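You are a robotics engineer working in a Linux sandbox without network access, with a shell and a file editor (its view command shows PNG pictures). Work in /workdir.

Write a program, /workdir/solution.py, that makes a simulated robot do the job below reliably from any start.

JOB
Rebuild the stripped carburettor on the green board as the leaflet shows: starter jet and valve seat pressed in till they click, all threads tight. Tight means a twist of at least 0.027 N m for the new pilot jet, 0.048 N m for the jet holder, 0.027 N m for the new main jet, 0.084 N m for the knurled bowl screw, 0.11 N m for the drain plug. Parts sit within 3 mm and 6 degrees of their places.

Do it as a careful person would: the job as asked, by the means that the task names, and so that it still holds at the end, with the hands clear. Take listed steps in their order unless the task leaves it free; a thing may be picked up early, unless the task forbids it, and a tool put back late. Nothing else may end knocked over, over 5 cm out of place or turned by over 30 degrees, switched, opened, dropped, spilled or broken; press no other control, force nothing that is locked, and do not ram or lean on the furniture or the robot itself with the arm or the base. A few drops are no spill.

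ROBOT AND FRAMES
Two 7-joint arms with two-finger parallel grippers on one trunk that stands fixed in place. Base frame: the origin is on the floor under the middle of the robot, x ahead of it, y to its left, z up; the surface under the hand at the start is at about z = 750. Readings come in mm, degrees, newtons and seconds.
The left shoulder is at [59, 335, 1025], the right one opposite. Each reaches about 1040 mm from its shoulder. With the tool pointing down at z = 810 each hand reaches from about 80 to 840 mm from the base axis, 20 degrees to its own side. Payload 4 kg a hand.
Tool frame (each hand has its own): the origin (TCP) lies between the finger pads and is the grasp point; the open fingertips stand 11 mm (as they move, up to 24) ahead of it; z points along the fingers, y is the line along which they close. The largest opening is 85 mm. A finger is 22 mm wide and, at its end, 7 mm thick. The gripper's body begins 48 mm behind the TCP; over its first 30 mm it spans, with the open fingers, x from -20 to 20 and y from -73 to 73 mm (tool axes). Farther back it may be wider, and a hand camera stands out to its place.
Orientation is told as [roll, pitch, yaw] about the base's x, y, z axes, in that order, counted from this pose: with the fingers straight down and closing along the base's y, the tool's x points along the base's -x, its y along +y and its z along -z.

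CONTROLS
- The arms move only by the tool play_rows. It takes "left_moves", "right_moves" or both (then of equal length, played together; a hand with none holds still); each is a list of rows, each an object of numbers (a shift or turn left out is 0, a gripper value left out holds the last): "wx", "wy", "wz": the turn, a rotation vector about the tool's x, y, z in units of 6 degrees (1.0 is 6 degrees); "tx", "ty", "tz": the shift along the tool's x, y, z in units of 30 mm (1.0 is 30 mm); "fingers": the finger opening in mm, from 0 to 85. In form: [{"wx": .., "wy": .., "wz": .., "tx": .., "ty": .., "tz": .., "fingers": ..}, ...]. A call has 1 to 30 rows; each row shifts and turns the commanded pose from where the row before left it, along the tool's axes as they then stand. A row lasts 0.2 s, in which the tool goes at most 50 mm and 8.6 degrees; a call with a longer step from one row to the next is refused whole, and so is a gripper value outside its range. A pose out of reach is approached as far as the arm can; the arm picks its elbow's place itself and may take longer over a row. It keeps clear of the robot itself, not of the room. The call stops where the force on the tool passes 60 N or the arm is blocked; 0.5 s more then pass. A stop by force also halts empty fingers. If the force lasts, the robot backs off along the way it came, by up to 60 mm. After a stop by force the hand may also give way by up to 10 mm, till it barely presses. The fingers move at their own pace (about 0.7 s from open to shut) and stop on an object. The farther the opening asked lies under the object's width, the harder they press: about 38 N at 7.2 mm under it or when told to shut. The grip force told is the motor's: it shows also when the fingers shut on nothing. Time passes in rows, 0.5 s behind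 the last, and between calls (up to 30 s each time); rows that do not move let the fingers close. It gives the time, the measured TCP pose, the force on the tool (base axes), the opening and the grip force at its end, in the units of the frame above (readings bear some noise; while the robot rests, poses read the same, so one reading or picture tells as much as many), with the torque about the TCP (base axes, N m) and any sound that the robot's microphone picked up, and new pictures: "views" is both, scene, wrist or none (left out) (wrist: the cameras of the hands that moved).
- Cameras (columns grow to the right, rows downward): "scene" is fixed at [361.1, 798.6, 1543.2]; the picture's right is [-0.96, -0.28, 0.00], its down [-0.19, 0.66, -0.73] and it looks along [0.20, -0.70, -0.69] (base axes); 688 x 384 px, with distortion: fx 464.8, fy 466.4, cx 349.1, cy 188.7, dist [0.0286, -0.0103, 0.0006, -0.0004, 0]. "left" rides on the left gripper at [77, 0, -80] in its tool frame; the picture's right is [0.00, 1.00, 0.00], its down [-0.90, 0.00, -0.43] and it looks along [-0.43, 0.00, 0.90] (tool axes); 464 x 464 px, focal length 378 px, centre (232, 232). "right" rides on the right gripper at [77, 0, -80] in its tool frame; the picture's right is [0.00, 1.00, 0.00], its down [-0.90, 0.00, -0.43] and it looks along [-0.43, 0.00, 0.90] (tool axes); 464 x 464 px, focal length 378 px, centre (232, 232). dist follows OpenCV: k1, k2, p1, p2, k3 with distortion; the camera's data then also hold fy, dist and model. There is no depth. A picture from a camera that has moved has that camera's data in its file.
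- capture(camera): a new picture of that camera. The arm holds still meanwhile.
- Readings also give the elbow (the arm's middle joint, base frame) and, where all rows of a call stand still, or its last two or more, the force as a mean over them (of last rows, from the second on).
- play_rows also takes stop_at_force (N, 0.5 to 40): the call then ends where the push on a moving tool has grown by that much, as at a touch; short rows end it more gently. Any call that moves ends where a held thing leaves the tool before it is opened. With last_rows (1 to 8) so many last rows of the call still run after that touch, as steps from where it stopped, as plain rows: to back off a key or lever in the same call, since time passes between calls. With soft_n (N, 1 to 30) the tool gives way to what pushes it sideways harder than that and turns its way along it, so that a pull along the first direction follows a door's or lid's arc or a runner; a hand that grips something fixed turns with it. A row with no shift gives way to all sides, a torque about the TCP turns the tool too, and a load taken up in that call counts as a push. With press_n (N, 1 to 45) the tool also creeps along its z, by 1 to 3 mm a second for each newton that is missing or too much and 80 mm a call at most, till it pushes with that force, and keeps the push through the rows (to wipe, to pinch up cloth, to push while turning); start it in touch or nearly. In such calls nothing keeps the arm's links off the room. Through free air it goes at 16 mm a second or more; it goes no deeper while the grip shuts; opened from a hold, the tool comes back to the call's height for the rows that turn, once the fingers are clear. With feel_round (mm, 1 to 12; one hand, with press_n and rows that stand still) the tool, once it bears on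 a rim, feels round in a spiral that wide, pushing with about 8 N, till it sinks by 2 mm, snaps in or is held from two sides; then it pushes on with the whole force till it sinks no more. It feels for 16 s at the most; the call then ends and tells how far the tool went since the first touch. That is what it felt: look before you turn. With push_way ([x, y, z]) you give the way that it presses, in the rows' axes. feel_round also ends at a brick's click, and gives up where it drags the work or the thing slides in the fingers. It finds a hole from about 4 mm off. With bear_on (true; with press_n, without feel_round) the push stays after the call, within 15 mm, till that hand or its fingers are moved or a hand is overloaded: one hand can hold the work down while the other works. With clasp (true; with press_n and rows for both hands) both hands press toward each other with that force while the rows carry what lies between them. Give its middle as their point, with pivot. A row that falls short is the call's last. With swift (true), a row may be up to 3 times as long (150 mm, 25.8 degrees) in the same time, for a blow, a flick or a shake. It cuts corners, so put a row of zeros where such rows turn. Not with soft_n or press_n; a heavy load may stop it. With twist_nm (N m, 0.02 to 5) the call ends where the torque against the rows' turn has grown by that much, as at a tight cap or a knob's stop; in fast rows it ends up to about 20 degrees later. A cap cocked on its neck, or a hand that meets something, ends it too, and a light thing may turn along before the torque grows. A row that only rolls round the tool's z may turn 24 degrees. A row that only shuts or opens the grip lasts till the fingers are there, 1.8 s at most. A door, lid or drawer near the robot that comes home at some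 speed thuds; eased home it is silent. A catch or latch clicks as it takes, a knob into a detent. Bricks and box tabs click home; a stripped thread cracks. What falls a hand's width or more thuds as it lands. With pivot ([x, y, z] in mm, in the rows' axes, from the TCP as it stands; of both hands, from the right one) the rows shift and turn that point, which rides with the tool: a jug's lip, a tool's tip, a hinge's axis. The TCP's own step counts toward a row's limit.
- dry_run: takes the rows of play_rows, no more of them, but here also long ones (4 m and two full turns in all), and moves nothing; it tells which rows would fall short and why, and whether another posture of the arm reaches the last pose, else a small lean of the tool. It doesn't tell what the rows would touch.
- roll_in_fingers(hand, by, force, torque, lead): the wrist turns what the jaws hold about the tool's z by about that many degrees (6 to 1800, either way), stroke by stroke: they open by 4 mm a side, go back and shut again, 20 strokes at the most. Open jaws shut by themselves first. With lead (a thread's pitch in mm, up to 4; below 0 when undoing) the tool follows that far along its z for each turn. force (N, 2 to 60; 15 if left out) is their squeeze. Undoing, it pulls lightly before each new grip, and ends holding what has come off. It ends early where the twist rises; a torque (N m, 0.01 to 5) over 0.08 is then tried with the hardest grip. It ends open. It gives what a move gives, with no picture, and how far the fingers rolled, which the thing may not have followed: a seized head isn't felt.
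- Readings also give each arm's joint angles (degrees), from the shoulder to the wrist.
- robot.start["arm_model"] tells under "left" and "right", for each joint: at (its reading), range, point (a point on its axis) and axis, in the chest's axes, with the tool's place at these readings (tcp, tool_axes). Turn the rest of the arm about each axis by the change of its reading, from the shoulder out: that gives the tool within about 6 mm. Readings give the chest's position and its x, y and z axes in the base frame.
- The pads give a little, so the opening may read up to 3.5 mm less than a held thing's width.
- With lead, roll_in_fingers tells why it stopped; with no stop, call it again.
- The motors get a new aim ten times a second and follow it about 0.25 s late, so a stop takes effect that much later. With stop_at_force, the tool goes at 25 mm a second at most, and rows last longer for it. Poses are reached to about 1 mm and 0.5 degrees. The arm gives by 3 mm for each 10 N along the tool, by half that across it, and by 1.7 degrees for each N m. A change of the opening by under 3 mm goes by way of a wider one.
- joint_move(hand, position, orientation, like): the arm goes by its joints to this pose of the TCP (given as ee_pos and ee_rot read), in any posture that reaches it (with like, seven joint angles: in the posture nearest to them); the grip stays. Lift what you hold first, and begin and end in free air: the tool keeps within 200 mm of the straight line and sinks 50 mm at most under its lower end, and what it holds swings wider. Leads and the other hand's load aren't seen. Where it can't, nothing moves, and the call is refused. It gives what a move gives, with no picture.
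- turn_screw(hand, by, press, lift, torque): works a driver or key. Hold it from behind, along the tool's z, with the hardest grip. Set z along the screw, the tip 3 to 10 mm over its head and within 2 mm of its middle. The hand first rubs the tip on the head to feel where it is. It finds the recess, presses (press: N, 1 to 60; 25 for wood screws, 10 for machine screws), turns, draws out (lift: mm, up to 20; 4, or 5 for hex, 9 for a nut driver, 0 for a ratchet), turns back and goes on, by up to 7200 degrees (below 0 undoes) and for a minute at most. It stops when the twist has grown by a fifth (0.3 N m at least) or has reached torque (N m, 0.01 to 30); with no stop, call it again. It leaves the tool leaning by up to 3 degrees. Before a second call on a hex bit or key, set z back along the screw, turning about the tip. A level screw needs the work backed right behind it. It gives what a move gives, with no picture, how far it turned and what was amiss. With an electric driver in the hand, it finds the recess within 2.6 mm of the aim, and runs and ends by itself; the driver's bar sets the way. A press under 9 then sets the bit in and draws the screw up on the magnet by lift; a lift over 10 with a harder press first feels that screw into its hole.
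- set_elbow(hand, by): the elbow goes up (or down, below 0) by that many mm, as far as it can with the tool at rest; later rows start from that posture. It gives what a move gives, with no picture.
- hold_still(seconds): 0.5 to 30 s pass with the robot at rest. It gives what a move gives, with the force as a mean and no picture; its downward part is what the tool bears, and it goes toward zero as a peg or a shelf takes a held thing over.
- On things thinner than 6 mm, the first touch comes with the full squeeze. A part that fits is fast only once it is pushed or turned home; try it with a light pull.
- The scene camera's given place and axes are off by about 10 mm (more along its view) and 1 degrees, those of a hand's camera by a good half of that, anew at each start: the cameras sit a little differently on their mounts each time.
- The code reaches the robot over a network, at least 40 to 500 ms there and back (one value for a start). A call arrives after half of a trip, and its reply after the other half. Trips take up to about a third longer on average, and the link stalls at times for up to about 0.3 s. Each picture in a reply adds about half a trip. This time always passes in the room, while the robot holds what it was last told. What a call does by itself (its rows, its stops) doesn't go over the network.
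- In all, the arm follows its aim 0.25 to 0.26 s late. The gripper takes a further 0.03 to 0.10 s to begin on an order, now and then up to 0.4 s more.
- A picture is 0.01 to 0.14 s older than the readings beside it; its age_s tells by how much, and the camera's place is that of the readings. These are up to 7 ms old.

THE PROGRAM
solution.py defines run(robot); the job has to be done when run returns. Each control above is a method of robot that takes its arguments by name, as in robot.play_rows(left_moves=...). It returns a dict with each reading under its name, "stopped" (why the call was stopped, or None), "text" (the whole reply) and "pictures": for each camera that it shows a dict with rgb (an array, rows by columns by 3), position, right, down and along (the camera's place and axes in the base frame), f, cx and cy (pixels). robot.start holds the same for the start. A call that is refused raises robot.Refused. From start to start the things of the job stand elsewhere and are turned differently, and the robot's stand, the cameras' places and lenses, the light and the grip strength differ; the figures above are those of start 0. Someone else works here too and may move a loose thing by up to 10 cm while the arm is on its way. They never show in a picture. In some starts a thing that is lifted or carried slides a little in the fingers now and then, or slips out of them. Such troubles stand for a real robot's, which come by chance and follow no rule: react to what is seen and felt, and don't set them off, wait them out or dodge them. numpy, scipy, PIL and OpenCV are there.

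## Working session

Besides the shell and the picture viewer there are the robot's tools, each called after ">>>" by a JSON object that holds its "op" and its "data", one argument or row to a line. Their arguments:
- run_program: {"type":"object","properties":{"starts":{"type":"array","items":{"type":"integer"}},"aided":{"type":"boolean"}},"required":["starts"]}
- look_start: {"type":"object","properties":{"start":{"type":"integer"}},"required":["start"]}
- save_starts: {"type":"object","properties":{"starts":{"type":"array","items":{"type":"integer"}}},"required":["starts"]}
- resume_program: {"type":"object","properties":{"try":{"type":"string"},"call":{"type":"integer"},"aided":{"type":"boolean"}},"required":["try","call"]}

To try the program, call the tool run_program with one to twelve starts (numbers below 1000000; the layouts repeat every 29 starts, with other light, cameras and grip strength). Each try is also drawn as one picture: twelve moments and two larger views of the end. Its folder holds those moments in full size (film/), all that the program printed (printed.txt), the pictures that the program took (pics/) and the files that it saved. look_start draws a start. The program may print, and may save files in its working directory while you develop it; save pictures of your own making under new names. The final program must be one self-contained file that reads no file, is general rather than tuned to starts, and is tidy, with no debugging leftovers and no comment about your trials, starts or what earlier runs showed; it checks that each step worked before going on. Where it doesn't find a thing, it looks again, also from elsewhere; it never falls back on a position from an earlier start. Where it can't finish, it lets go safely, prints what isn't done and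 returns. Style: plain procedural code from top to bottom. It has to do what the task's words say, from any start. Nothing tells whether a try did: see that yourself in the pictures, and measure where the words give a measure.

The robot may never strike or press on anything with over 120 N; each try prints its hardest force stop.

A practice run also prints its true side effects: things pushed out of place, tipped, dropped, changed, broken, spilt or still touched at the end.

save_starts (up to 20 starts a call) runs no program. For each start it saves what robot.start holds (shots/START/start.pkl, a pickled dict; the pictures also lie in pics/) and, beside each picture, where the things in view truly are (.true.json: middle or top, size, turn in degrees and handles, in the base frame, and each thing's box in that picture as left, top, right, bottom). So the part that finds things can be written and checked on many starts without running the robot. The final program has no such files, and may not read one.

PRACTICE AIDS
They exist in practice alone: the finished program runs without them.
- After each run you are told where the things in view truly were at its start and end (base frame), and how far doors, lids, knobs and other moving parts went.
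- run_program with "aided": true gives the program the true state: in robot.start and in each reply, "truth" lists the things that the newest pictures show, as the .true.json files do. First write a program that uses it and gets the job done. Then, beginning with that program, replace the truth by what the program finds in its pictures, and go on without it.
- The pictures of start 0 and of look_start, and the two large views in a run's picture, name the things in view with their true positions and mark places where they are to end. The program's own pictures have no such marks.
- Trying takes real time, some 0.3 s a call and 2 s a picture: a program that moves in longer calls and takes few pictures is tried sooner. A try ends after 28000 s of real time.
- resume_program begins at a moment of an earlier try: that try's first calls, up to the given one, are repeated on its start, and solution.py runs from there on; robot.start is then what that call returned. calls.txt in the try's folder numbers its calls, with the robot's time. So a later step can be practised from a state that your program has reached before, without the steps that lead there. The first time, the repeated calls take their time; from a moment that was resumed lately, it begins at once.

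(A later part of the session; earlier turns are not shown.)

```bash
cd /workdir && cat src/10_base.py src/20_shapes.py src/25_models.py
```

```text
"""Rebuild the stripped carburettor as its leaflet shows. Lengths are in mm, angles in degrees."""
from functools import cache
from itertools import chain, compress, product

import cv2
import numpy as np
from scipy import ndimage
from scipy.spatial import ConvexHull
from scipy.spatial.transform import Rotation

HANDS = ("left", "right")
SIDE = {"left": 1.0, "right": -1.0}
X, Y, Z = np.eye(3)
TOOL_DOWN = np.diag([-1.0, 1.0, -1.0])
CAMERA_PLACE = np.array([77.0, 0.0, -80.0])
CAMERA_AXES = np.array([[0, 1, 0], [-0.9026, 0, -0.4305], [-0.4305, 0, 0.9026]]).T
UPPER_ARM, FOREARM, WRIST_TO_TCP = 420.0, 315.0, 309.5
ARM_REACH = 724.0
BENCH_Z = 750.0
BOARD_Z = 762.0
SAFE_Z = 938.0

state = {}


class Trouble(Exception):
    """A step did not work."""


# ---------------------------------------------------------------- geometry

def unit(v):
    return np.asarray(v, float) / np.linalg.norm(v)


def turn(vector):
    """The rotation matrix for a rotation vector in degrees."""
    return Rotation.from_rotvec(np.asarray(vector, float), degrees=True).as_matrix()


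def turn_of(matrix):
    return Rotation.from_matrix(matrix).as_rotvec(degrees=True)


def align(a, b):
    """The least rotation that takes direction a to direction b."""
    axis = np.cross(a, b)
    size = np.linalg.norm(axis)
    if size < 1e-9:
        return np.eye(3) if np.dot(a, b) > 0 else turn(180 * unit(np.cross(a, [0.6, 0.8, 0.1])))
    return turn(axis / size * np.degrees(np.arctan2(size, np.dot(a, b))))


def angle_between(a, b):
    return float(np.degrees(np.arccos(np.clip(np.dot(unit(a), unit(b)), -1, 1))))


def heading(v):
    return float(np.degrees(np.arctan2(v[1], v[0])))


def wrap(angle, period=360.0):
    return (angle + period / 2) % period - period / 2


def frame(position=(0, 0, 0), rotation=np.eye(3)):
    pose = np.eye(4)
    pose[:3, :3], pose[:3, 3] = rotation, position
    return pose


def shifted(pose, shift):
    return frame(pose[:3, 3] + shift, pose[:3, :3])


def turned(pose, vector, point):
    """The pose after a turn about this point."""
    rotation = turn(vector)
    return frame(point + rotation @ (pose[:3, 3] - point), rotation @ pose[:3, :3])


def apply(pose, points):
    return np.asarray(points, float) @ pose[:3, :3].T + pose[:3, 3]


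def inverse(pose):
    return frame(-pose[:3, :3].T @ pose[:3, 3], pose[:3, :3].T)


def pointing_down(yaw, lean=0.0):
    """Tool axes at this yaw, leaning about the closing axis (above 0 lifts the camera)."""
    return turn(yaw * Z) @ turn(lean * Y) @ TOOL_DOWN


def yaw_of(pose):
    return heading(pose[:3, 1]) - 90


def fingertip(opening):
    """How far the fingertips stand ahead of the TCP."""
    return float(np.sqrt(57.15 ** 2 - (opening / 2 - 5.5) ** 2) - 32.7)


def lowest_tip(pose, opening):
    """The height of the fingertips' lowest corner when the tool is at this pose."""
    return float(apply(pose, [(x, y, fingertip(opening)) for x in (-11, 11) for y in (-opening / 2, opening / 2)])[:, 2].min())


# ---------------------------------------------------------------- arms

def call(name, **arguments):
    try:
        reply = getattr(state["robot"], name)(**arguments)
    except state["robot"].Refused as refusal:
        raise Trouble(f"{name} was refused: {refusal}") from refusal
    if "left_ee_pos" in reply:
        state["now"] = reply
    heard = str(reply.get("heard", ""))
    state["unlatched"] += heard.count("pop") - heard.count("snap")
    return reply


def tool(hand):
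    now = state["now"]
    axes = Rotation.from_euler("xyz", now[hand + "_ee_rot"], degrees=True).as_matrix() @ TOOL_DOWN
    return frame(now[hand + "_ee_pos"], axes)


def opening(hand):
    return state["now"][hand + "_gripper_width"]


def from_shoulder(hand, pose):
    return apply(pose, -WRIST_TO_TCP * Z) - state["shoulder"][hand]


def stretch(hand, pose):
    return float(np.linalg.norm(from_shoulder(hand, pose)))


def nearest_hand(point):
    return min(HANDS, key=lambda hand: np.linalg.norm(point - state["shoulder"][hand]))


def wrist_turn(hand, pose):
    """The tool's yaw within the wrist's range, 0 to 360: at both ends the camera faces the shoulder."""
    return (yaw_of(pose) - heading(from_shoulder(hand, pose))) % 360


def present_wrist_turn(hand):
    by_joint = 180 - SIDE[hand] * state["now"][hand + "_joint angles"][6]
    return by_joint + wrap(wrist_turn(hand, tool(hand)) - by_joint)


def wrist_bend(hand, pose):
    """With the elbow up: the angle from the forearm to the tool, and how far that bend is out of the arm's plane."""
    way, span = unit(from_shoulder(hand, pose)), stretch(hand, pose)
    along = (UPPER_ARM ** 2 - FOREARM ** 2 + span ** 2) / (2 * span)
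    forearm = (span - along) * way - np.sqrt(max(UPPER_ARM ** 2 - along ** 2, 0)) * unit(Z - way[2] * way)
    return angle_between(forearm, pose[:3, 2]), angle_between(np.cross(forearm, pose[:3, 2]), np.cross(Z, way))


def reachable(hand, pose, spare=0.0):
    if not 290 <= stretch(hand, pose) <= ARM_REACH - spare or abs(wrist_turn(hand, pose) - 180) > 168:
        return False
    bend, twist = wrist_bend(hand, pose)
    return pose[2, 2] < -0.99 or (18 < bend < 108 and twist < 100)


def leaned(hand, pose, point=None):
    """The pose, leaned outward about the point (or the TCP) as far as the arm needs to reach it."""
    point = pose[:3, 3] if point is None else point
    axis = unit(np.cross(point - state["shoulder"][hand], Z))
    for lean in range(46):
        result = turned(pose, lean * axis, point)
        if stretch(hand, result) <= ARM_REACH - 2:
            break
    return result


def row(shift=(0, 0, 0), rotation=(0, 0, 0), fingers=None):
    values = np.r_[np.asarray(shift) / 30, np.asarray(rotation) / 6]
    result = dict(zip(("tx", "ty", "tz", "wx", "wy", "wz"), map(float, values)))
    if fingers is not None:
        result["fingers"] = float(np.clip(fingers, 0, 85))
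    return result


def way_through(hand, poses, step):
    """Poses a row apart along straight lines; the tool turns the way that the wrist's range allows."""
    way, wrist = [tool(hand)], present_wrist_turn(hand)
    for end in poses:
        start = way[-1]
        spin = wrap(yaw_of(end) - yaw_of(start))
        wrist += spin - wrap(heading(from_shoulder(hand, end)) - heading(from_shoulder(hand, start)))
        if abs(spin) >= 5:
            spin, wrist = spin + wrist_turn(hand, end) - wrist, wrist_turn(hand, end)
        shift, lean = end[:3, 3] - start[:3, 3], turn_of(align(start[:3, 2], end[:3, 2]))
        roll = wrap(heading(end[:3, 0] @ turn(lean) @ start[:3, :3]) + spin) - spin
        count = int(max(np.linalg.norm(shift) / step, np.hypot(roll, np.linalg.norm(lean)) / 8.3)) + 1
        way += [frame(start[:3, 3] + s * shift, turn(s * lean) @ start[:3, :3] @ turn(s * roll * Z))
                for s in np.linspace(0, 1, count + 1)[1:]]
    return way


def play(hand, rows, **options):
    """Play the rows. Returns whether they ended at a touch or twist that the options ask for."""
    for first in range(0, len(rows), 30):
        stopped = call("play_rows", **{hand + "_moves": rows[first:first + 30]}, **options)["stopped"]
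        if stopped and not options:
            raise Trouble(stopped)
        if stopped:
            return True
    return False


def move(hand, *poses, step=45.0, fingers=None, first=()):
    way = way_through(hand, poses, step)
    steps = [inverse(a) @ b for a, b in zip(way, way[1:])]
    play(hand, [*first] + [row(s[:3, 3], turn_of(s[:3, :3]), fingers) for s in steps])


def settle(hand, goal, tolerance=0.6):
    """Correct the tool's pose till it is at the goal. The joints stick a little, so later corrections are smaller."""
    for share in (1.0, 0.7, 0.5, 0.0):
        miss = inverse(tool(hand)) @ goal
        shift, rotation = miss[:3, 3], turn_of(miss[:3, :3])
        if max(np.linalg.norm(shift), np.linalg.norm(rotation)) < (tolerance if share else 3):
            return
        share = 1.0 if np.linalg.norm(shift) > 2.5 else share
        move(hand, tool(hand) @ frame(share * shift, turn(share * rotation)))
    if np.linalg.norm(tool(hand)[:3, 3] - goal[:3, 3]) > 3:
        raise Trouble("the arm does not reach its goal")


def set_fingers(hand, gap):
    play(hand, [row(fingers=gap), row()])


def begin(robot):
    chest = np.array(robot.start["chest position"])
    state.update(robot=robot, now=robot.start, busy=None, held=None, lost=None, turned=0.0, unlatched=0, body=None, fitted={},
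                 guesses=[], empty=[], calibration={},
                 offsets={hand: [] for hand in HANDS}, mount={hand: np.zeros(6) for hand in HANDS},
                 shoulder={hand: chest + [59.0, 335.0 * SIDE[hand], 0.0] for hand in HANDS})


# ---------------------------------------------------------------- shapes
# A shape is a set of convex solids, with points along every edge that a picture can show.

def ring(diameter, x=0.0, y=0.0, sides=24):
    a = np.arange(sides) * 2 * np.pi / sides
    return np.c_[x + diameter / 2 * np.cos(a), y + diameter / 2 * np.sin(a)]


def hexagon(across_flats):
    return ring(across_flats / np.cos(np.pi / 6), sides=6)


def rectangle(x0, x1, y0, y1, radius=0.0):
    corners = [(x1 - radius, y1 - radius), (x0 + radius, y1 - radius),
               (x0 + radius, y0 + radius), (x1 - radius, y0 + radius)]
    if not radius:
        return np.array(corners, float)
    return np.array([(x + radius * np.cos(a), y + radius * np.sin(a)) for i, (x, y) in enumerate(corners)
                     for a in (i + np.linspace(0, 1, 4)) * np.pi / 2])


def convex(planes, corners):
    middle = (corners.min(0) + corners.max(0)) / 2
    return {"planes": planes, "corners": corners, "ball": np.r_[middle, np.linalg.norm(corners - middle, axis=1).max()]}


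def edge(a, b, normal_1, normal_2, sharp, spacing):
    """Rows of: point, tangent, the normals of both faces, sharpness, length stood for."""
    length = np.linalg.norm(b - a)
    count = int(np.ceil(length / spacing))
    points = a + (np.arange(count)[:, None] + 0.5) / count * (b - a)
    return np.c_[points, np.tile(np.r_[(b - a) / length, normal_1, normal_2, sharp, length / count], (count, 1))]


def mark(outline, z, normal=Z, spacing=2.0):
    """A closed line on a flat face, such as the mouth of a hole."""
    corners = np.c_[outline, np.full(len(outline), z)]
    lines = [edge(a, b, normal, normal, 1, spacing) for a, b in zip(corners, np.roll(corners, -1, 0))]
    return {"edges": np.vstack(lines), "solids": []}


def prism(outline, z0, z1, spacing=1.5, sharp=True):
    low = np.c_[outline, np.full(len(outline), z0)]
    ahead, rise = np.roll(low, -1, 0), (z1 - z0) * Z
    normals = np.array([unit(np.cross(b - a, Z)) for a, b in zip(low, ahead)])
    lines = []
    for a, b, normal, before in zip(low, ahead, normals, np.roll(normals, 1, 0)):
        lines += [edge(a, b, normal, -Z, sharp, spacing), edge(a + rise, b + rise, normal, Z, sharp, spacing),
                  edge(a, a + rise, normal, before, sharp and normal @ before < 0.4, spacing)]
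    planes = np.vstack([np.c_[normals, (normals * low).sum(1)], [0, 0, 1, z1], [0, 0, -1, -z0]])
    return {"edges": np.vstack(lines), "solids": [convex(planes, np.vstack([low, low + rise]))]}


def box(x0, x1, y0, y1, z0, z1, spacing=3.0):
    return prism(rectangle(x0, x1, min(y0, y1), max(y0, y1)), z0, z1, spacing)


def rounded_box(x0, x1, y0, y1, z0, z1, radius):
    """A box with rounded edges, of which pictures show only the outline."""
    low, high = np.array([x0, min(y0, y1), z0]) + radius, np.array([x1, max(y0, y1), z1]) - radius
    eighth = [unit(v) for v in ((1, 0, 0), (0, 1, 0), (0, 0, 1), (1, 1, 0), (1, 0, 1), (0, 1, 1), (1, 1, 1))]
    corners = np.array([np.where(np.array(signs) > 0, high, low) + radius * v * signs
                        for signs in product((-1, 1), repeat=3) for v in eighth])
    hull = ConvexHull(corners)
    normals = hull.equations[:, :3]
    lines = [edge(*corners[np.delete(face, k)], normals[i], normals[j], 0, 2.0)
             for i, face in enumerate(hull.simplices) for k, j in enumerate(hull.neighbors[i])
             if i < j and normals[i] @ normals[j] < 0.9999]
    planes = np.unique(np.round(hull.equations * [1, 1, 1, -1], 5), axis=0)
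    return {"edges": np.vstack(lines), "solids": [convex(planes, corners)]}


def joined(*shapes):
    return {"edges": np.vstack([s["edges"] for s in shapes]), "solids": [b for s in shapes for b in s["solids"]]}


def unlined(shape):
    """The shape as something that only hides and obstructs."""
    return {"edges": shape["edges"][:0], "solids": shape["solids"]}


def solids_at(shape, pose):
    solids = []
    for solid in shape["solids"]:
        normals = solid["planes"][:, :3] @ pose[:3, :3].T
        planes = np.c_[normals, solid["planes"][:, 3] + normals @ pose[:3, 3]]
        solids.append(convex(planes, apply(pose, solid["corners"])))
    return solids


def placed(shape, pose):
    edges = shape["edges"].copy()
    edges[:, :3] = apply(pose, edges[:, :3])
    edges[:, 3:12] = (edges[:, 3:12].reshape(-1, 3) @ pose[:3, :3].T).reshape(-1, 9)
    return {"edges": edges, "solids": solids_at(shape, pose)}


def near_line(solids, start, end, distance):
    """Those solids that may come within this distance of the line."""
    balls, way = np.array([solid["ball"] for solid in solids]).reshape(-1, 4), end - start
    along = np.clip((balls[:, :3] - start) @ way / (way @ way + 1e-9), 0, 1)
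    apart = np.linalg.norm(balls[:, :3] - start - along[:, None] * way, axis=1) - balls[:, 3]
    return [solids[i] for i in np.nonzero(apart < distance)[0]]


def outside(solid, points):
    """How far the points lie outside the solid, at the least; below 0 they are in it."""
    return (np.asarray(points) @ solid["planes"][:, :3].T - solid["planes"][:, 3]).max(-1)


def hidden(points, eye, solids, margin=-0.2):
    """Which points have a solid between themselves and the eye."""
    result = np.zeros(len(points), bool)
    if not len(points) or not solids:
        return result
    middle = points.mean(0)
    for solid in near_line(solids, middle, eye, np.linalg.norm(points - middle, axis=1).max() + abs(margin)):
        normals, offsets = solid["planes"][:, :3], solid["planes"][:, 3:] + margin
        beyond = normals @ points.T - offsets
        rate = (normals @ eye)[:, None] - offsets - beyond + 1e-9
        crossing = -beyond / rate
        result |= np.where(rate < 0, crossing, 0).max(0).clip(0) < np.where(rate > 0, crossing, 1).min(0).clip(None, 1)
    return result


def finger_blocks(gap):
    """The fingers and their links in the tool frame, at this opening: x, y and z ranges."""
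    tip, half = fingertip(gap), gap / 2
    return [block for s in (-1, 1) for block in (
        (-11, 11, s * half, s * (half + 7), tip - 38, tip),
        (-8, 8, s * half, s * (half + 10.5), tip - 12, tip - 5.5),
        (-8, 8, s * half, s * (half + 13), tip - 40, tip - 11),
        (-19.5, 19.5, s * half, s * (half + 16), -50, tip - 38),
        (-14, 14, s * half, s * (half * 0.75 + 42), -50, tip - 44))]


def block_solid(x0, x1, y0, y1, z0, z1):
    low, high = np.array([x0, min(y0, y1), z0], float), np.array([x1, max(y0, y1), z1], float)
    corners = np.array([[x, y, z] for x in (x0, x1) for y in (y0, y1) for z in (z0, z1)], float)
    return convex(np.r_[np.c_[np.eye(3), high], np.c_[-np.eye(3), -low]], corners)


def blocks(*ranges):
    """Boxes that only hide and obstruct."""
    return {"edges": np.zeros((0, 14)), "solids": [block_solid(*r) for r in ranges]}


Z_TO_X = frame(rotation=turn(90 * Y))
FINGER_STRIP = placed(mark(rectangle(0, 34.35, -2.63, 2.63), 0.0, spacing=1.0), Z_TO_X)


def turned_part(*sections, bore=0.0):
    """A part made of (outline, top) sections stacked from its foot, with a hole in its top."""
    tops = [0.0] + [top for _, top in sections]
    pieces = [prism(outline, z0, z1, 0.8) for (outline, z1), z0 in zip(sections, tops)]
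    return joined(*pieces, *([mark(ring(bore), tops[-1], spacing=0.8)] if bore else []))


# ---------------------------------------------------------------- the carburettor and its parts
# The body's frame lies under its stand, x toward the intake. A part's frame lies at its foot.

DECK = 103.2
BARREL_Z = 76.5


def boss(x, y, diameter, bottom, top, bore):
    return joined(prism(ring(diameter, x, y), bottom, top), mark(ring(bore, x, y), top, spacing=1.5))


def tube(diameter, x0, x1):
    return placed(prism(ring(diameter), x0, x1, 3.0), shifted(Z_TO_X, BARREL_Z * Z))


STAND = box(-60, 60, -55, 55, 0, 11.5, 6)
BODY = joined(
    boss(5, 0, 15, DECK, DECK + 16, 7.4), boss(-15, 0, 14, DECK, DECK + 10, 8.8),
    boss(22, 0, 9, DECK, DECK + 8, 5), boss(-22, -19, 9, DECK, DECK + 8, 5),
    *[boss(s * 46.3, 0, 10.2, 95, DECK + 1.7, 5) for s in (-1, 1)],
    *[box(-8, 26, s * 14.2, s * 17.9, DECK, DECK + 5) for s in (-1, 1)],
    *[box(-33.7, -24.6, s * 7.5, s * 10.5, DECK, DECK + 32) for s in (-1, 1)],
    mark(rectangle(-34.6, 34.6, -23.6, 23.6, 4), DECK + 5, spacing=3),
    prism(rectangle(-42.1, 42.1, -31, 31, 9), DECK - 6, DECK, 3.0),
    tube(33.3, 53.3, 67.3), tube(40.4, 50.3, 53.3), tube(44.7, -54.2, -40), STAND,
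    unlined(tube(34, -40, 50)), unlined(prism(ring(46), 10, 70)))

SHAPES = {
    "starter jet": turned_part((ring(4), 6.5), (ring(6), 21), bore=2.3),
    "pilot jet": turned_part((ring(4), 6.6), (ring(7.2), 15.4)),
    "valve seat": turned_part((ring(7.8), 5), (ring(11), 14), bore=6.8),
    "jet holder": turned_part((ring(5.8), 7), (hexagon(10), 19), bore=4.5),
    "main jet": turned_part((ring(3.9), 5), (hexagon(8), 12), bore=2),
    "float needle": turned_part((ring(3), 1.7), (ring(4.9), 3), (ring(4.9), 14), (ring(2.3), 16)),
    "jet baffle": turned_part((ring(17.4), 13), bore=12.5),
    "drain plug": turned_part((ring(9), 7), (ring(16.3), 8.5), (hexagon(13.7), 18)),
    **dict.fromkeys(("first screw", "second screw"), turned_part((ring(4.3), 11), (ring(3.8), 48), (ring(12.7), 59))),
    "copper washer": turned_part((ring(17), 2), bore=10.8),
    "twin float": joined(
        *[rounded_box(-11, 30.7, s * 10, s * 22.5, 0, 21.2, 4) for s in (-1, 1)],
        box(-15.85, -7.7, -16.2, 16.2, 21.6, 22.4, 1.0), box(-30.5, -15.85, -6.6, 6.6, 21.6, 22.4, 1.0),
        placed(prism(ring(2.8, sides=12), -12.1, 12.1, 1.0, False), frame((-28.9, 0, 23.4), turn(90 * X)))),
    "gasket": joined(
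        mark(rectangle(-41, 41, -29.75, 29.75, 8), 2), mark(rectangle(-37, 37, -26, 26, 4), 2),
        blocks(*[(-37, 37, s * 26, s * 29.75, 0, 2) for s in (-1, 1)], (37, 41, -26, 26, 0, 2), (-41, -37, -26, 26, 0, 2))),
    "float bowl": joined(
        prism(rectangle(-40.2, 40.2, -29.2, 29.2, 7.75), 0, 36.3, 3), boss(0, 0, 23.1, 39, 46.4, 19.4),
        mark(rectangle(-37.65, 37.65, -26.65, 26.65, 6), 39, spacing=3), blocks((-36, 36, -25, 25, 36, 39)),
        *[boss(s * 46.5, 0, 10, 0, 38, 5.5) for s in (-1, 1)]),
    "intake collar": joined(prism(ring(49.5, sides=36), -7, 7), mark(ring(37, sides=36), 7),
                            mark(ring(37, sides=36), -7, -Z)),
}

# The board's frame lies in the middle of its top, x away from the robot.
SLAB = box(-125, 125, -300, 300, -12, 0, 6)
RACKS = joined(
    box(-70.3, -49.7, 101, 263.5, 0, 7, 4), box(10, 30.2, 191.2, 263.5, 0, 6, 4), box(75.2, 95.2, -281, -208.2, 0, 48, 4),
    box(3, 27, -281.8, -254, 0, 8, 4), box(2, 28, -226, -218, 0, 9, 4),
    blocks((-55, -47, -261, -228, 0, 4), (-93, -85, -261, -228, 0, 4), (38, 93, -104, -98.5, 0, 9), (38, 93, -181.5, -175.5, 0, 9)))
BOARD = joined(SLAB, RACKS)
SURROUNDINGS = joined(
    blocks((-174, 600, -1200, 1200, -60, -12), (142, 600, -420, 160, -12, 35), (55, 400, -1000, -425, -12, 150)),
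    unlined(placed(prism(np.array([(140, -12), (340, -12), (340, 262)]), -590, -150, 500), frame(rotation=turn(90 * X)))))
LYING = turn(-90 * Y)
RACKED = {
    "gasket": frame((65, -140, 9), turn(90 * Z)), "copper washer": frame((15, -222, 9)),
    "first screw": frame((85, -222, 2)), "second screw": frame((85, -267, 2)),
    "intake collar": frame((-69, -245, 25), turn(90 * Z) @ LYING)}
RACK_SPREAD = [2, 2, 0.3, 0.5, 0.5, 3]
SYMMETRY = {"jet holder": 60, "main jet": 60, "drain plug": 60, "twin float": 360, "float bowl": 180, "gasket": 180}
LARGE = ("float bowl", "twin float")
BRASS = ("starter jet", "pilot jet", "valve seat", "jet holder", "main jet")
THIN = {"gasket": mark(rectangle(-39, 39, -27.9, 27.9, 6), 2), "copper washer": mark(ring(14), 2)}  # with their middle lines
SCREWS = ("first screw", "second screw")
COLLAR = "intake collar"
# How a loose part stands out in the survey: at which heights, how wide, how far off its middle, among how many spots.
SIGHTING = {"float bowl": ((34, 40, 46), 18, 12, 14), "twin float": ((8, 14, 20), 40, 30, 14),
            **dict.fromkeys(("jet baffle", "drain plug"), ((8, 13, 18), 22, 8, 35)),
            **dict.fromkeys(BRASS, ((4, 8, 12), 10, 5, 30)),
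            **dict.fromkeys(SCREWS, ((4, 8, 12), 10, 30, 30)),
            "float needle": ((4, 8, 12), 10, 4, 100), "copper washer": ((1,), 20, 8, 35),
            "gasket": ((1,), 12, 50, 30), COLLAR: ((8, 14, 20), 40, 30, 14)}
LEAST_MERIT = {"float needle": 0.28, **dict.fromkeys(SCREWS, 0.43)}

# In the leaflet's order. The part's axis in the body's frame, then the height of its foot over the deck (for the collar:
# along the intake): where it first meets something, from where on it is in, how far the fingers take it, and when home.
PLACES = {
    "starter jet": ((-22, -19), 8, 5, 1.8, 1.8),
    "pilot jet": ((22, 0), 8, 9.4, 7, 2.8),
    "valve seat": ((-15, 0), 10, 8.6, 7.2, 5.3),
    "jet holder": ((5, 0), 16, 15.2, 13, 8.3),
    "main jet": ((5, 0), 28, 29.5, 27, 22.9),
    "float needle": ((-15, 0), 19.3, 16, 16.3, 10.1),
    "jet baffle": ((5, 0), 35, 20, 17.5, 16.2),
    "twin float": ((-1.1, 0), 27, 8.5, 5.9, 5.9),
    "gasket": ((0, 0), 35, 3.9, 3, 0),
    "float bowl": ((0, 0), 36, 4.7, 2.5, 2.5),
    "first screw": ((46.4, 0), 41, 36, 29, -4.4),
    "second screw": ((-46.4, 0), 41, 36, 29, -4.4),
    "copper washer": ((0, 0), 51.5, 53.5, 50, 47.5),
    "drain plug": ((0, 0), 49.5, 49.2, 47, 42.8),
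    COLLAR: ((0, 0), 74.3, 66, 59.8, 60.2)}
# The width between the fingers, the fingertips' place in the part's frame, and how far the fingers keep to one side.
GRIPS = {
    "starter jet": (6, 12 * Z, 6), "pilot jet": (7.2, 8.5 * Z, 6), "valve seat": (11, 9.5 * Z, 6),
    "jet holder": (10, 14 * Z, 0), "main jet": (8, 6.3 * Z, 0), "float needle": (4.9, 9 * Z, 2.2),
    "jet baffle": (17.4, 6 * Z, 0), "twin float": (45, 8 * X + 8 * Z, 0), "gasket": (59.5, -2.5 * Z, 0),
    "float bowl": (58.4, 20 * Z, 0), **dict.fromkeys(SCREWS, (12.7, 50 * Z, 0)), "copper washer": (17, -2.5 * Z, 0),
    "drain plug": (13.7, 10.5 * Z, 0), COLLAR: (49.5, 0 * Z, 0)}
PRESSED = ("starter jet", "valve seat")
# The pitch, the degrees from the first thread to the seat, and the twist to tighten with.
THREADS = {"pilot jet": (0.7, 2200, 0.05), "jet holder": (0.75, 2160, 0.09), "main jet": (0.7, 2170, 0.075),
           **dict.fromkeys(SCREWS, (0.7, 2235, 0.115)), "drain plug": (1.0, 1800, 0.16)}
```

```bash
cd /workdir && cat src/30_vision.py src/40_world.py
```

```text
# ---------------------------------------------------------------- pictures and edge fitting

def look(hand):
    return make_view(call("capture", camera=hand)["pictures"][hand], hand, tool(hand), opening(hand))


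def make_view(picture, hand, measured, gap):
    """A hand's picture. The hand's pose comes from the camera's, less its steady offsets from the tool's reading."""
    nominal = frame(CAMERA_PLACE, Rotation.from_matrix(CAMERA_AXES).as_matrix())
    axes = Rotation.from_matrix(np.c_[picture["right"], picture["down"], picture["along"]]).as_matrix()
    hand_pose = frame(picture["position"], axes) @ inverse(nominal)
    state["offsets"][hand].append(np.c_[hand_pose[:3, :3], np.eye(3), hand_pose[:3, 3] - measured[:3, 3]])
    terms, offsets = np.hsplit(np.vstack(state["offsets"][hand]), [6])
    steady = np.linalg.solve(terms.T @ terms + np.diag([0.01] * 3 + [0.1, 0.1, 2]), terms.T @ offsets[:, 0])
    hand_pose = shifted(hand_pose, -terms[-3:] @ steady)
    rgb = picture["rgb"].astype(np.float32) / 255
    return {"hand": hand, "gap": gap, "nominal": hand_pose @ nominal, "tool": hand_pose, "f": picture["f"],
            "centre": np.array([picture["cx"], picture["cy"]]) - 0.5, "rgb": rgb,
            "smooth": cv2.GaussianBlur(np.sqrt(rgb), (0, 0), 0.6),
            "gripper": solids_at(blocks(*finger_blocks(gap)), hand_pose)}


def camera(view, mount=None):
    mount = state["mount"][view["hand"]] if mount is None else mount
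    if view.get("mount") is not mount:
        view.update(mount=mount, eye=view["nominal"] @ frame(mount[:3], turn(mount[3:])))
    return view["eye"]


def project(view, points, eye=None):
    eye = camera(view) if eye is None else eye
    local = (np.asarray(points, float) - eye[:3, 3]) @ eye[:3, :3]
    return view["centre"] + view["f"] * local[..., :2] / np.maximum(local[..., 2:], 1.0)


def sight(view, pixels):
    """The eye and the directions in which it sees these pixels."""
    eye, flat = camera(view), (np.asarray(pixels, float) - view["centre"]) / view["f"]
    return eye[:3, 3], np.concatenate([flat, np.ones_like(flat[..., :1])], -1) @ eye[:3, :3].T


def on_level(view, pixels, z):
    eye, rays = sight(view, pixels)
    return eye + rays * (z - eye[2]) / rays[..., 2:]


def in_picture(view, pixels, margin=3):
    return ((pixels > margin) & (pixels < np.array(view["rgb"].shape[1::-1]) - 1 - margin)).all(-1)


def sample(image, pixels):
    pixels = pixels.astype(np.float32)
    return cv2.remap(image, pixels[..., 0], pixels[..., 1], cv2.INTER_CUBIC, borderMode=cv2.BORDER_REPLICATE)


def shown_edges(view, shape, pose, others=(), most=1200):
    """The shape's edge points that this view should show, in the shape's frame."""
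    eye = camera(view)[:3, 3]
    local_eye, edges = apply(inverse(pose), eye), shape["edges"]
    toward = local_eye - edges[:, :3]
    first, second = (toward * edges[:, 6:9]).sum(1) > 0, (toward * edges[:, 9:12]).sum(1) > 0
    edges = edges[(first != second) | (first & second & (edges[:, 12] > 0))]
    every = len(edges) // most + 1
    edges = edges[::every] * ([1] * 13 + [every])
    edges = edges[~hidden(edges[:, :3], local_eye, shape["solids"])]
    points = apply(pose, edges[:, :3])
    blocked = hidden(points, eye, others) | hidden(points, eye, view["gripper"] if shape["solids"] else (), 0.3)
    return edges[~blocked & in_picture(view, project(view, points))]


def find_edges(view, edges, pose, reach):
    """Search across each projected edge for a step in colour: its place, normal and strength."""
    pixels = project(view, apply(pose, edges[:, :3]))
    along = project(view, apply(pose, edges[:, :3] + 0.1 * edges[:, 3:6])) - pixels
    normals = along[:, ::-1] * [1, -1] / (np.linalg.norm(along, axis=1, keepdims=True) + 1e-9)
    offsets = np.arange(-reach - 1, reach + 1.01, 0.25)
    profile = sample(view["smooth"], pixels[:, None] + offsets[:, None] * normals[:, None])
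    slope, offsets = np.linalg.norm(profile[:, 4:] - profile[:, :-4], axis=2), offsets[3:-3]
    before, here, after = slope[:, :-2], slope[:, 1:-1], slope[:, 2:]
    merit = ((here >= before) & (here > after)) * np.sqrt(here) * np.exp(-0.5 * (offsets / reach) ** 2)
    best = np.arange(len(edges)), merit.argmax(1)
    bend = np.minimum(before[best] - 2 * here[best] + after[best], -1e-6)
    offset = offsets[best[1]] + np.clip(0.125 * (before[best] - after[best]) / bend, -0.25, 0.25)
    strength = np.clip(here[best] / 0.06 - 0.15, 0, 1) * (merit[best] > 0)
    return pixels + offset[:, None] * normals, normals, strength


def fit_edges(sights, guess, spread, reaches, others=()):
    """Adjust parameters till the shapes' edges lie on those in the pictures.

    sights(parameters) lists (view, camera pose, shape, shape's pose); spread says how far each parameter
    may be off. Returns the parameters and the share of the edges' length that was matched.
    """
    guess, spread = np.array(guess, float), np.array(spread, float)
    values = guess.copy()
    for reach in reaches:
        found = []
        for view, eye, shape, pose in sights(values):
            view = dict(view, mount=state["mount"][view["hand"]], eye=eye)
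            edges = shown_edges(view, shape, pose, others)
            found.append((edges, *find_edges(view, edges, pose, reach)) if len(edges) else None)
        if not any(found):
            return values, 0.0

        def misses(parameters):
            return np.concatenate([((project(view, apply(pose, f[0][:, :3]), eye) - f[1]) * f[2]).sum(1)
                                   for (view, eye, _, pose), f in zip(sights(parameters), found) if f])

        length = np.concatenate([f[0][:, 13] for f in found if f])
        strength = np.concatenate([f[3] for f in found if f])
        miss = misses(values)
        slopes = np.array([(misses(values + change) - miss) / 0.01 for change in 0.01 * np.eye(len(values))]).T
        change = np.zeros(len(values))
        for _ in range(4):
            weights = np.sqrt(length) * strength / (1 + ((miss + slopes @ change) / (reach / 3)) ** 2)
            change = np.linalg.solve(slopes.T * weights @ slopes + np.diag(spread ** -2),
                                     (guess - values) * spread ** -2 - slopes.T @ (weights * miss))
        values, miss = values + change, miss + slopes @ change
    return values, float((length * strength * np.exp(-(miss / 0.9) ** 2)).sum() / length.sum())


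def nudged(pose, change):
    return frame(pose[:3, 3] + change[:3], turn(change[3:6]) @ pose[:3, :3])


def fit_pose(views, shape, pose, spread, reaches=(5, 3, 2, 1.5), others=()):
    """Refine a shape's pose; spread is how far it may be off along and about the base's axes."""
    def sights(change):
        moved = nudged(pose, change)
        return [(view, eye, shape, moved) for view, eye in zip(views, eyes)]

    eyes = [camera(view) for view in views]
    change, match = fit_edges(sights, np.zeros(6), spread, reaches, others)
    return nudged(pose, change), match


def finger_sights(view, mount, gap):
    """The pale strips on the fingers' flanks, whose place on the hand is known."""
    return [(view, camera(view, mount), FINGER_STRIP,
             view["tool"] @ frame((11.0, s * (gap / 2 + 4.27), fingertip(gap) - 2.8))) for s in (-1, 1)]


def mount_from_fingers(views):
    """How the camera sits on its mount, from the strips on the fingers: a wide search, then a fit."""
    across, deep = np.arange(-14, 14.1, 1.0), np.arange(-30, 30.1, 2.0)
    shifts = np.stack(np.meshgrid(across, across, deep), -1).reshape(-1, 3)
    edges = FINGER_STRIP["edges"][::3]
    outward = 1.2 * np.cross(edges[:, 3:6], edges[:, 6:9])
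    score = np.zeros(len(shifts))
    for view in views:
        grey = view["smooth"].mean(2)
        for _, eye, _, pose in finger_sights(view, np.zeros(6), view["gap"]):
            inner, outer = (sample(grey, project(view, apply(pose, edges[:, :3] + s * outward)
                                                 - (shifts @ eye[:3, :3].T)[:, None], eye)) for s in (-1, 1))
            score += np.clip(inner - outer, -0.08, 0.08).sum(1)

    def sights(values):
        return [s for view, slack in zip(views, values[6:]) for s in finger_sights(view, values[:6], view["gap"] + slack)]

    guess = np.r_[shifts[score.argmax()], np.zeros(3 + len(views))]
    values, match = fit_edges(sights, guess, [3] * 3 + [0.6] * 3 + [0.25] * len(views), (7, 5, 3, 2, 1.5, 1.5))
    return values[:6], match


def edge_field(view, blur):
    """At each pixel the direction of the edge there, as a doubled angle, and how clear it is."""
    if ("field", blur) not in view:
        image = cv2.GaussianBlur(view["smooth"], (0, 0), 0.1 + blur / 3)
        du, dv = (cv2.Scharr(image, -1, *order) / 32 for order in ((1, 0), (0, 1)))
        field = np.dstack([(du * du - dv * dv).sum(2), 2 * (du * dv).sum(2)])
        field /= (du * du + dv * dv).sum(2, keepdims=True) + 0.025 ** 2
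        view["field", blur] = cv2.GaussianBlur(field, (0, 0), blur)
    return view["field", blur]


def slide_pose(views, shape, pose, radius, step, blur, others=(), most=120):
    """Slide the pose level to where the shape's edges agree best with the pictures. Returns it and its merit."""
    span = np.arange(-(radius // step), radius // step + 1) * step
    shifts = np.stack(np.meshgrid(span, span, [0]), -1).reshape(-1, 3)
    shifts = shifts[np.linalg.norm(shifts, axis=1) <= radius]
    total, weight = np.zeros(len(shifts)), 0.0
    for view in views:
        edges, eye = shown_edges(view, shape, pose, others, most), camera(view)
        if len(edges):
            points = apply(pose, edges[:, :3])
            du, dv = (project(view, apply(pose, edges[:, :3] + edges[:, 3:6] * edges[:, 13:])) - project(view, points)).T
            length = np.hypot(du, dv) + 1e-9
            x, y, z = (np.float32((points - eye[:3, 3]) @ axis) + np.float32(shifts @ axis)[:, None] for axis in eye[:3, :3].T)
            u, v = (np.float32(view["f"]) * a / z + np.float32(c) for a, c in zip((x, y), view["centre"]))
            field = cv2.remap(edge_field(view, blur), u, v, cv2.INTER_LINEAR).reshape(len(shifts), -1)
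            total += field @ np.float32(np.c_[dv * dv - du * du, -2 * du * dv] / length[:, None]).ravel()
            weight += length.sum()
    return shifted(pose, shifts[total.argmax()]), float(total.max() / (weight + 10))


# ---------------------------------------------------------------- room for the gripper

def gripper_blocks(gap):
    """The whole hand in the tool frame: fingers, body, wrist, camera and its housing."""
    return finger_blocks(gap) + [(-20, 20, -73, 73, -78, -48), (-46, 46, -46, 46, -300, -78),
                                 (60, 100, -20, 20, -112, -70), (0, 78, -46, 46, -190, -150)]


def separation(solid, others):
    """How far a convex solid stands from the nearest of the others, at the least; below 0 they overlap."""
    def beyond(a, b):
        return ((b["corners"] @ a["planes"][:, :3].T).min(0) - a["planes"][:, 3]).max()

    return min((max(beyond(solid, other), beyond(other, solid)) for other in others), default=np.inf)


def clearance(pose, gap, solids):
    """How far the hand stands from the nearest of the solids, at the least."""
    corners = np.array([block_solid(*block)["corners"] for block in gripper_blocks(gap)])
    low, high, placed_corners = corners.min(1), corners.max(1), apply(pose, corners)
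    to_tool, least = inverse(pose), np.inf
    for solid in solids:
        local = apply(to_tool, solid["corners"])
        apart = np.maximum(local.min(0) - high, low - local.max(0)).max(1)
        if apart.min() < least:
            planes = solid["planes"]
            apart = np.maximum(apart, ((placed_corners @ planes[:, :3].T).min(1) - planes[:, 3]).max(1))
            least = min(least, apart.min())
    return float(least)


def aimed(hand, point, yaw, distance, lean=0.0):
    """The tool pose from which the hand's camera looks at the point."""
    axes = pointing_down(yaw, lean)
    return leaned(hand, frame(point - axes @ (CAMERA_PLACE + distance * CAMERA_AXES[:, 2]), axes), point)
```

```bash
cd /workdir && cat src/50_search.py
```

```text
# ---------------------------------------------------------------- finding the board and the things on it

def green(rgb):
    red, strength, blue = np.moveaxis(rgb + 0.015, -1, 0)
    return (strength > 1.15 * red) & (strength > 0.98 * blue)


def board_from_colour(views):
    """The place where a rectangle of the board's size covers the most green."""
    points = []
    for view in views:
        pixels = np.argwhere(ndimage.binary_opening(green(view["rgb"]), iterations=2))[::3, ::-1]
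        points.append(on_level(view, pixels, BOARD_Z))
    points, best = np.vstack(points), (0, None)
    for yaw in np.arange(-20, 20.1, 1.0):
        local = points @ turn(yaw * Z)
        covered, xs, ys = np.histogram2d(local[:, 0], local[:, 1], [np.arange(100, 1100, 4), np.arange(-800, 800, 4)])
        share = cv2.blur((covered > 0).astype(np.float32), (149, 61)) + cv2.blur((covered > 0).astype(np.float32), (153, 65))
        i, j = np.unravel_index(share.argmax(), share.shape)
        if share[i, j] > best[0]:
            best = share[i, j], frame(turn(yaw * Z) @ [xs[i] + 2, ys[j] + 2, BOARD_Z], turn(yaw * Z))
    return best[1]


def fit_board(views, board):
    """The board's pose and, along with it, finer values for how both cameras sit on their mounts."""
    def sights(values):
        pose, mounts = nudged(board, np.r_[values[:2], 0, 0, 0, values[2]]), dict(zip(HANDS, values[3:].reshape(2, 6)))
        return ([(view, camera(view, mounts[view["hand"]]), BOARD, pose) for view in views]
                + [s for hand, pair in state["calibration"].items() for view in pair for s in finger_sights(view, mounts[hand], view["gap"])])

    guess = np.r_[0, 0, 0, state["mount"]["left"], state["mount"]["right"]]
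    values, match = fit_edges(sights, guess, [5, 5, 2] + ([0.3] * 3 + [0.15] * 3) * 2, (9, 5, 3, 2, 1.5))
    state["mount"] = dict(zip(HANDS, values[3:].reshape(2, 6)))
    return nudged(board, np.r_[values[:2], 0, 0, 0, values[2]]), match


def outline_mask(view, solids, grow=0):
    """The pixels that the solids cover."""
    mask, eye = np.zeros(view["rgb"].shape[:2], np.uint8), camera(view)
    for solid in solids:
        if ((solid["corners"] - eye[:3, 3]) @ eye[:3, 2]).min() > 5:
            corners = np.round(8 * project(view, solid["corners"], eye)).astype(np.int32)
            cv2.fillConvexPoly(mask, cv2.convexHull(corners), 1, shift=3)
    return cv2.dilate(mask, np.ones((2 * grow + 1,) * 2, np.uint8)) > 0


def on_board(points, margin=0.0):
    local = apply(inverse(state["board"]), points)
    return (abs(local[..., :2]) <= np.array([125, 300]) - margin).all(-1)


def grounded(points):
    """The points, put down on the board or on the bench beside it."""
    points = np.array(points, float)
    points[..., 2] = np.where(on_board(points), BOARD_Z, BENCH_Z)
    return points


def ground_grid(step):
    xs, ys = np.meshgrid(np.arange(-172, 150, step), np.arange(-600, 600, step), indexing="ij")
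    return grounded(apply(state["board"], np.stack([xs, ys, 0 * xs], -1)))


def gathered(views, images, points, solids=()):
    """What each view's image shows at the points; NaN where it is hidden or outside."""
    layers = []
    for view, image in zip(views, images):
        image = np.where(outline_mask(view, view["gripper"], 6) | outline_mask(view, solids, 2), np.nan, image)
        pixels = project(view, points).astype(np.float32)
        layers.append(cv2.remap(image.astype(np.float32), pixels, None, cv2.INTER_LINEAR, borderValue=np.nan))
    return np.array(layers)


def standing_out(view):
    """How much each pixel differs from its surroundings."""
    around = cv2.medianBlur(np.uint8(255 * view["smooth"]), 31) / 255
    difference = view["smooth"] - around
    hue = difference - difference.mean(2, keepdims=True)
    return abs(difference.mean(2)) + 3 * np.linalg.norm(hue, axis=2)


def peaks(views, heights, size, solids):
    """Places where the views agree that something of about this size stands out at one of the heights, best first."""
    grid = ground_grid(1.5)
    for view in views:
        if "standing out" not in view:
            view["standing out"] = np.sqrt(np.minimum(standing_out(view), 0.25))
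    maps = []
    for height in heights:
        layers = gathered(views, [view["standing out"] for view in views], grid + height * Z, solids)
        count = np.isfinite(layers).sum(0)
        agreed = ((np.nansum(layers, 0) + 0.05) / (count + 0.5)) ** 2
        agreed = cv2.GaussianBlur(agreed.astype(np.float32), (0, 0), size / 1.5 / 5)
        sides = [np.roll(agreed, np.round(size / 1.5 * np.array([np.cos(a), np.sin(a)])).astype(int), (0, 1))
                 for a in np.arange(12) * np.pi / 6]
        maps.append(agreed - np.max([np.minimum(a, b) for a, b in zip(sides, sides[6:])], 0))
    score, level = np.max(maps, 0), np.argmax(maps, 0)
    tops = np.argwhere((score == ndimage.maximum_filter(score, int(size))) & (score > 0.01))
    return [(grid[i, j] + heights[level[i, j]] * Z, score[i, j]) for i, j in sorted(tops, key=lambda top: -score[tuple(top)])]


@cache
def corners_of(name):
    return np.vstack([solid["corners"] for solid in SHAPES[name]["solids"]])


@cache
def middle_of(name):
    return (corners_of(name).min(0) + corners_of(name).max(0)) / 2


@cache
def size_of(name):
    return float(np.linalg.norm(corners_of(name) - middle_of(name), axis=1).max())


def length_of(name):
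    return float(corners_of(name)[:, 2].max())


def centre(name, pose):
    return apply(pose, middle_of(name))


def resting(name, rotation, spot, floor):
    """The part's pose when it rests on this floor with its middle over the spot."""
    position = spot - rotation @ middle_of(name)
    return frame([*position[:2], floor - (corners_of(name) @ rotation[2]).min()], rotation)


@cache
def lying(name):
    """The rotation with which the part comes to rest on its side."""
    corners = corners_of(name) - middle_of(name)
    return max((turn(angle * X) for angle in range(78, 103)), key=lambda rotation: (corners @ rotation[2]).min())


def floors_near(spot, slack, solids):
    """The heights of what lies under and around the spot: the bench, the board or the tops of solids."""
    points = grounded([spot + [x, y, 0] for x, y in product(np.linspace(-slack, slack, 5), repeat=2)])
    for solid in near_line(solids, spot, spot - 50 * Z, 1.5 * slack):
        top = solid["corners"][:, 2].max()
        over = outside(solid, points * [1, 1, 0] + (top - 0.5) * Z) < 0
        points[over & (points[:, 2] < top) & (top < spot[2] + 2), 2] = top
    return [floor for floor in np.unique(points[:, 2].round(1)) if floor > spot[2] - 65]


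def ways_to_rest(name, spot, toppled, solids):
    """Poses that the part may have near this spot, each with how far it may be off: its usual ones, or toppled ones."""
    slack = size_of(name)
    floors = floors_near(spot, slack / 2 + 2, solids)
    spins = [turn(spin * Z) for spin in np.arange(0, SYMMETRY.get(name, 1), 15 if slack > 20 else 20)]
    headings, flat, askew = [turn(spin * Z) for spin in range(0, 360, 20)], [], []
    if name in SCREWS and toppled:
        askew = [(way @ turn(tilt * X), floor) for way in headings for tilt in (70, 78, 98, 107) for floor in floors[:1]]
    elif name in SCREWS:
        flat = [way @ lying(name) for way in headings]
    elif not toppled:
        return [(resting(name, spin, spot, floor), [2, 2, 0.2, 0.01, 0.01, 10 if name in SYMMETRY else 0.01])
                for floor in floors for spin in spins]
    else:
        beyond = abs(apply(inverse(state["board"]), spot)[:2]) - [125, 300]
        if abs(beyond.max()) < slack + 8 and BENCH_Z > spot[2] - 65:
            edge_way = state["board"][:3, 1 - beyond.argmax()]
            askew = [(turn(tilt * edge_way) @ spin, BENCH_Z) for tilt in (-22, -11, 11, 22) for spin in spins]
        if name in LARGE or name in THIN:
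            askew += [(spin, floor + 3) for spin in spins for floor in floors]
        else:
            flat = [way @ lying(name) for way in headings]
            flat += [spin @ turn(180 * X) for spin in spins if name in (*BRASS, "drain plug")]
    return ([(resting(name, rotation, spot, floor), [2, 2, 1.5, 6, 6, 10]) for rotation, floor in askew]
            + [(resting(name, rotation, spot, floor), [2, 2, 0.15, 1.5, 1.5, 10]) for rotation in flat for floor in floors])


def showing(views, spot, others, most=4):
    """The views that show this spot best."""
    clear = [view for view in views if in_picture(view, project(view, spot), 12)
             and not hidden(spot[None] + 1.5 * Z, camera(view)[:3, 3], view["gripper"] + others, 2).any()]
    return sorted(clear, key=lambda view: np.linalg.norm(project(view, spot) - view["centre"]))[:most]


def colour_at(views, points):
    return np.mean([sample(view["rgb"], project(view, points)[None])[0] for view in views], (0, 1))


def brassy(views, spot):
    red, _, blue = colour_at(views, spot + np.array(list(product((-1.5, 0, 1.5), repeat=3)))) + 0.02
    return (red - blue) / (red + blue) > 0.1


def colour_merit(views, name, pose, others):
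    """The jets and the seat are of brass, the washer is red and the gasket green; the needle is grey, with a red tip."""
    if name in THIN:
        lines = [(view, apply(pose, shown_edges(view, THIN[name], pose, others + view["gripper"])[:, :3])) for view in views]
        rgb = np.vstack([[[0, 0, 0]]] + [sample(view["rgb"], project(view, line)[None])[0] for view, line in lines if len(line)])
        return float(np.mean(green(rgb) if name == "gasket" else rgb[:, 0] > 1.25 * rgb[:, 1]) - 1) / 2
    if name in BRASS:
        return 0.0 if brassy(views, centre(name, pose)) else -0.2
    if name != "float needle":
        return 0.0
    redness = []
    for view in views:
        toward = unit(apply(inverse(pose), camera(view)[:3, 3]) * [1, 1, 0])
        facing = np.array([turn(angle * Z) @ toward for angle in (-40, 0, 40)])
        tip, stem = (np.sqrt(abs(colour_at([view], apply(pose, radius * facing + z * Z)))) for radius, z in ((1.75, 1.3), (2.45, 9)))
        redness.append((tip[0] - tip[1]) / (tip[0] + tip[1] + 0.1) - (stem[0] - stem[1]) / (stem[0] + stem[1] + 0.1))
    return float(np.clip(np.mean(redness), -0.1, 0.2))


def refine(views, name, pose, spread, others):
    """Fit a part that is within a few mm of this pose. Returns a merit between 0 and 1, and its pose."""
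    reaches = (8, 5, 3, 2, 1.5) if size_of(name) > 20 else (3, 2, 1.5)
    pose, match = fit_pose(views, SHAPES[name], pose, spread, reaches, others)
    agreement = slide_pose(views, SHAPES[name], pose, 0, 1, 0.8, others, 400)[1]
    return (match + agreement) / 2 + colour_merit(views, name, pose, others), pose


def recognise(views, name, spots, radius, toppled, others):
    """Guesses at the part's pose near these spots, at most one for each."""
    step, blur = (3.0, 2.5) if size_of(name) > 20 else (1.0, 0.8)
    tries = []
    for spot in spots:
        near = showing(views, spot, others)
        slid = [(*slide_pose(near, SHAPES[name], pose, radius, step, blur, (), 80), spread)
                for pose, spread in ways_to_rest(name, spot, toppled, others) if near]
        tries += [(near, sorted(slid, key=lambda t: -t[1]))] if slid else []
    guesses = []
    for near, slid in sorted(tries, key=lambda t: -t[1][0][1])[:60 if name == "float needle" else 6]:
        best = slid[:1 if len(spots) > 30 else 4]
        merit, pose = max((refine(near, name, pose, spread, others) for pose, _, spread in best), key=lambda fit: fit[0])
        merit -= 0.0 if not toppled else 0.03 if pose[2, 2] > 0.8 else 0.1 if name in ("float needle", "jet baffle") else 0.04
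        merit -= 0.06 * min(sum(np.linalg.norm(centre(name, pose) - spot) < 5 for spot in state["empty"]), 3)
        if merit > 0.26 and len(showing(views, centre(name, pose), others)) >= min(2, len(views)):
            guesses.append({"name": name, "pose": pose, "merit": merit})
    return guesses


def same_place(guess, other):
    way = centre(guess["name"], guess["pose"]) - centre(other["name"], other["pose"])
    return np.linalg.norm(way[:2]) < max(size_of(guess["name"]), size_of(other["name"])) / 2 + 2


def likeliest(guesses):
    """One guess for each part, the best ones first, and no two in one place."""
    chosen = {}
    for guess in sorted(guesses, key=lambda guess: -guess["merit"]):
        if guess["name"] not in chosen and not any(same_place(guess, other) for other in chosen.values()):
            chosen[guess["name"]] = guess
    return chosen


def search(views, names, others, level=0.0, around=None):
    """Add guesses at where these parts are: standing, and toppled if that fits poorly. The level counts from the ground."""
    def wanted(spot):
        if around is None:
            return -430 < apply(inverse(state["board"]), spot)[1] < 450
        return np.linalg.norm((spot - around)[:2]) < (70 if level > 60 else 160)

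    spots, hiding = {}, [solid for solid in others if not level or solid["corners"][:, 2].max() > BOARD_Z + level + 35]
    for toppled, name in product((False, True), names):
        chosen = likeliest(state["guesses"])
        if name not in chosen or chosen[name]["merit"] < 0.52:
            heights, size, radius, count = SIGHTING[name]
            if size not in spots:
                spots[size] = [spot for spot, _ in peaks(views, np.add(heights, level), size, hiding) if wanted(spot)]
            sure = [solid for guess in chosen.values() if guess["merit"] > 0.52
                    for solid in solids_at(SHAPES[guess["name"]], guess["pose"])]
            free = [spot for spot in spots[size][:count] if all(outside(solid, spot) > 1 for solid in sure)
                    and (near := showing(views, spot, others)) and (name not in BRASS or brassy(near, spot))]
            state["guesses"] += recognise(views, name, free, radius + 2 * toppled, toppled, others)


def body_from_survey(views, shape):
    """The body's stand lies in a large patch of the board that no view shows green."""
    grid = ground_grid(2.0)
    seen_green = np.nansum(gathered(views, [green(view["rgb"]) for view in views], grid + 8 * Z), 0) > 0.5
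    covered = ndimage.binary_closing(~seen_green & on_board(grid, 3), iterations=2)
    patches, count = ndimage.label(ndimage.binary_opening(covered, np.hypot(*np.ogrid[-12:13, -12:13]) <= 12))
    tries = []
    for patch in range(1, count + 1):
        place = grid[patches == patch].mean(0)
        near = showing(views, place + DECK * Z, [], 5)
        tries += [(*slide_pose(near, shape, frame(place, turn(yaw * Z)), 44, 3, 3.0), near) for yaw in range(0, 360, 6)]
    fits = [fit_pose(near, shape, pose, [4, 4, 0.1, 0.01, 0.01, 4], (9, 6, 4, 2, 1.5))
            for pose, _, near in sorted(tries, key=lambda t: -t[1])[:4]]
    return max(fits, key=lambda fit: fit[1], default=(None, 0.0))
```

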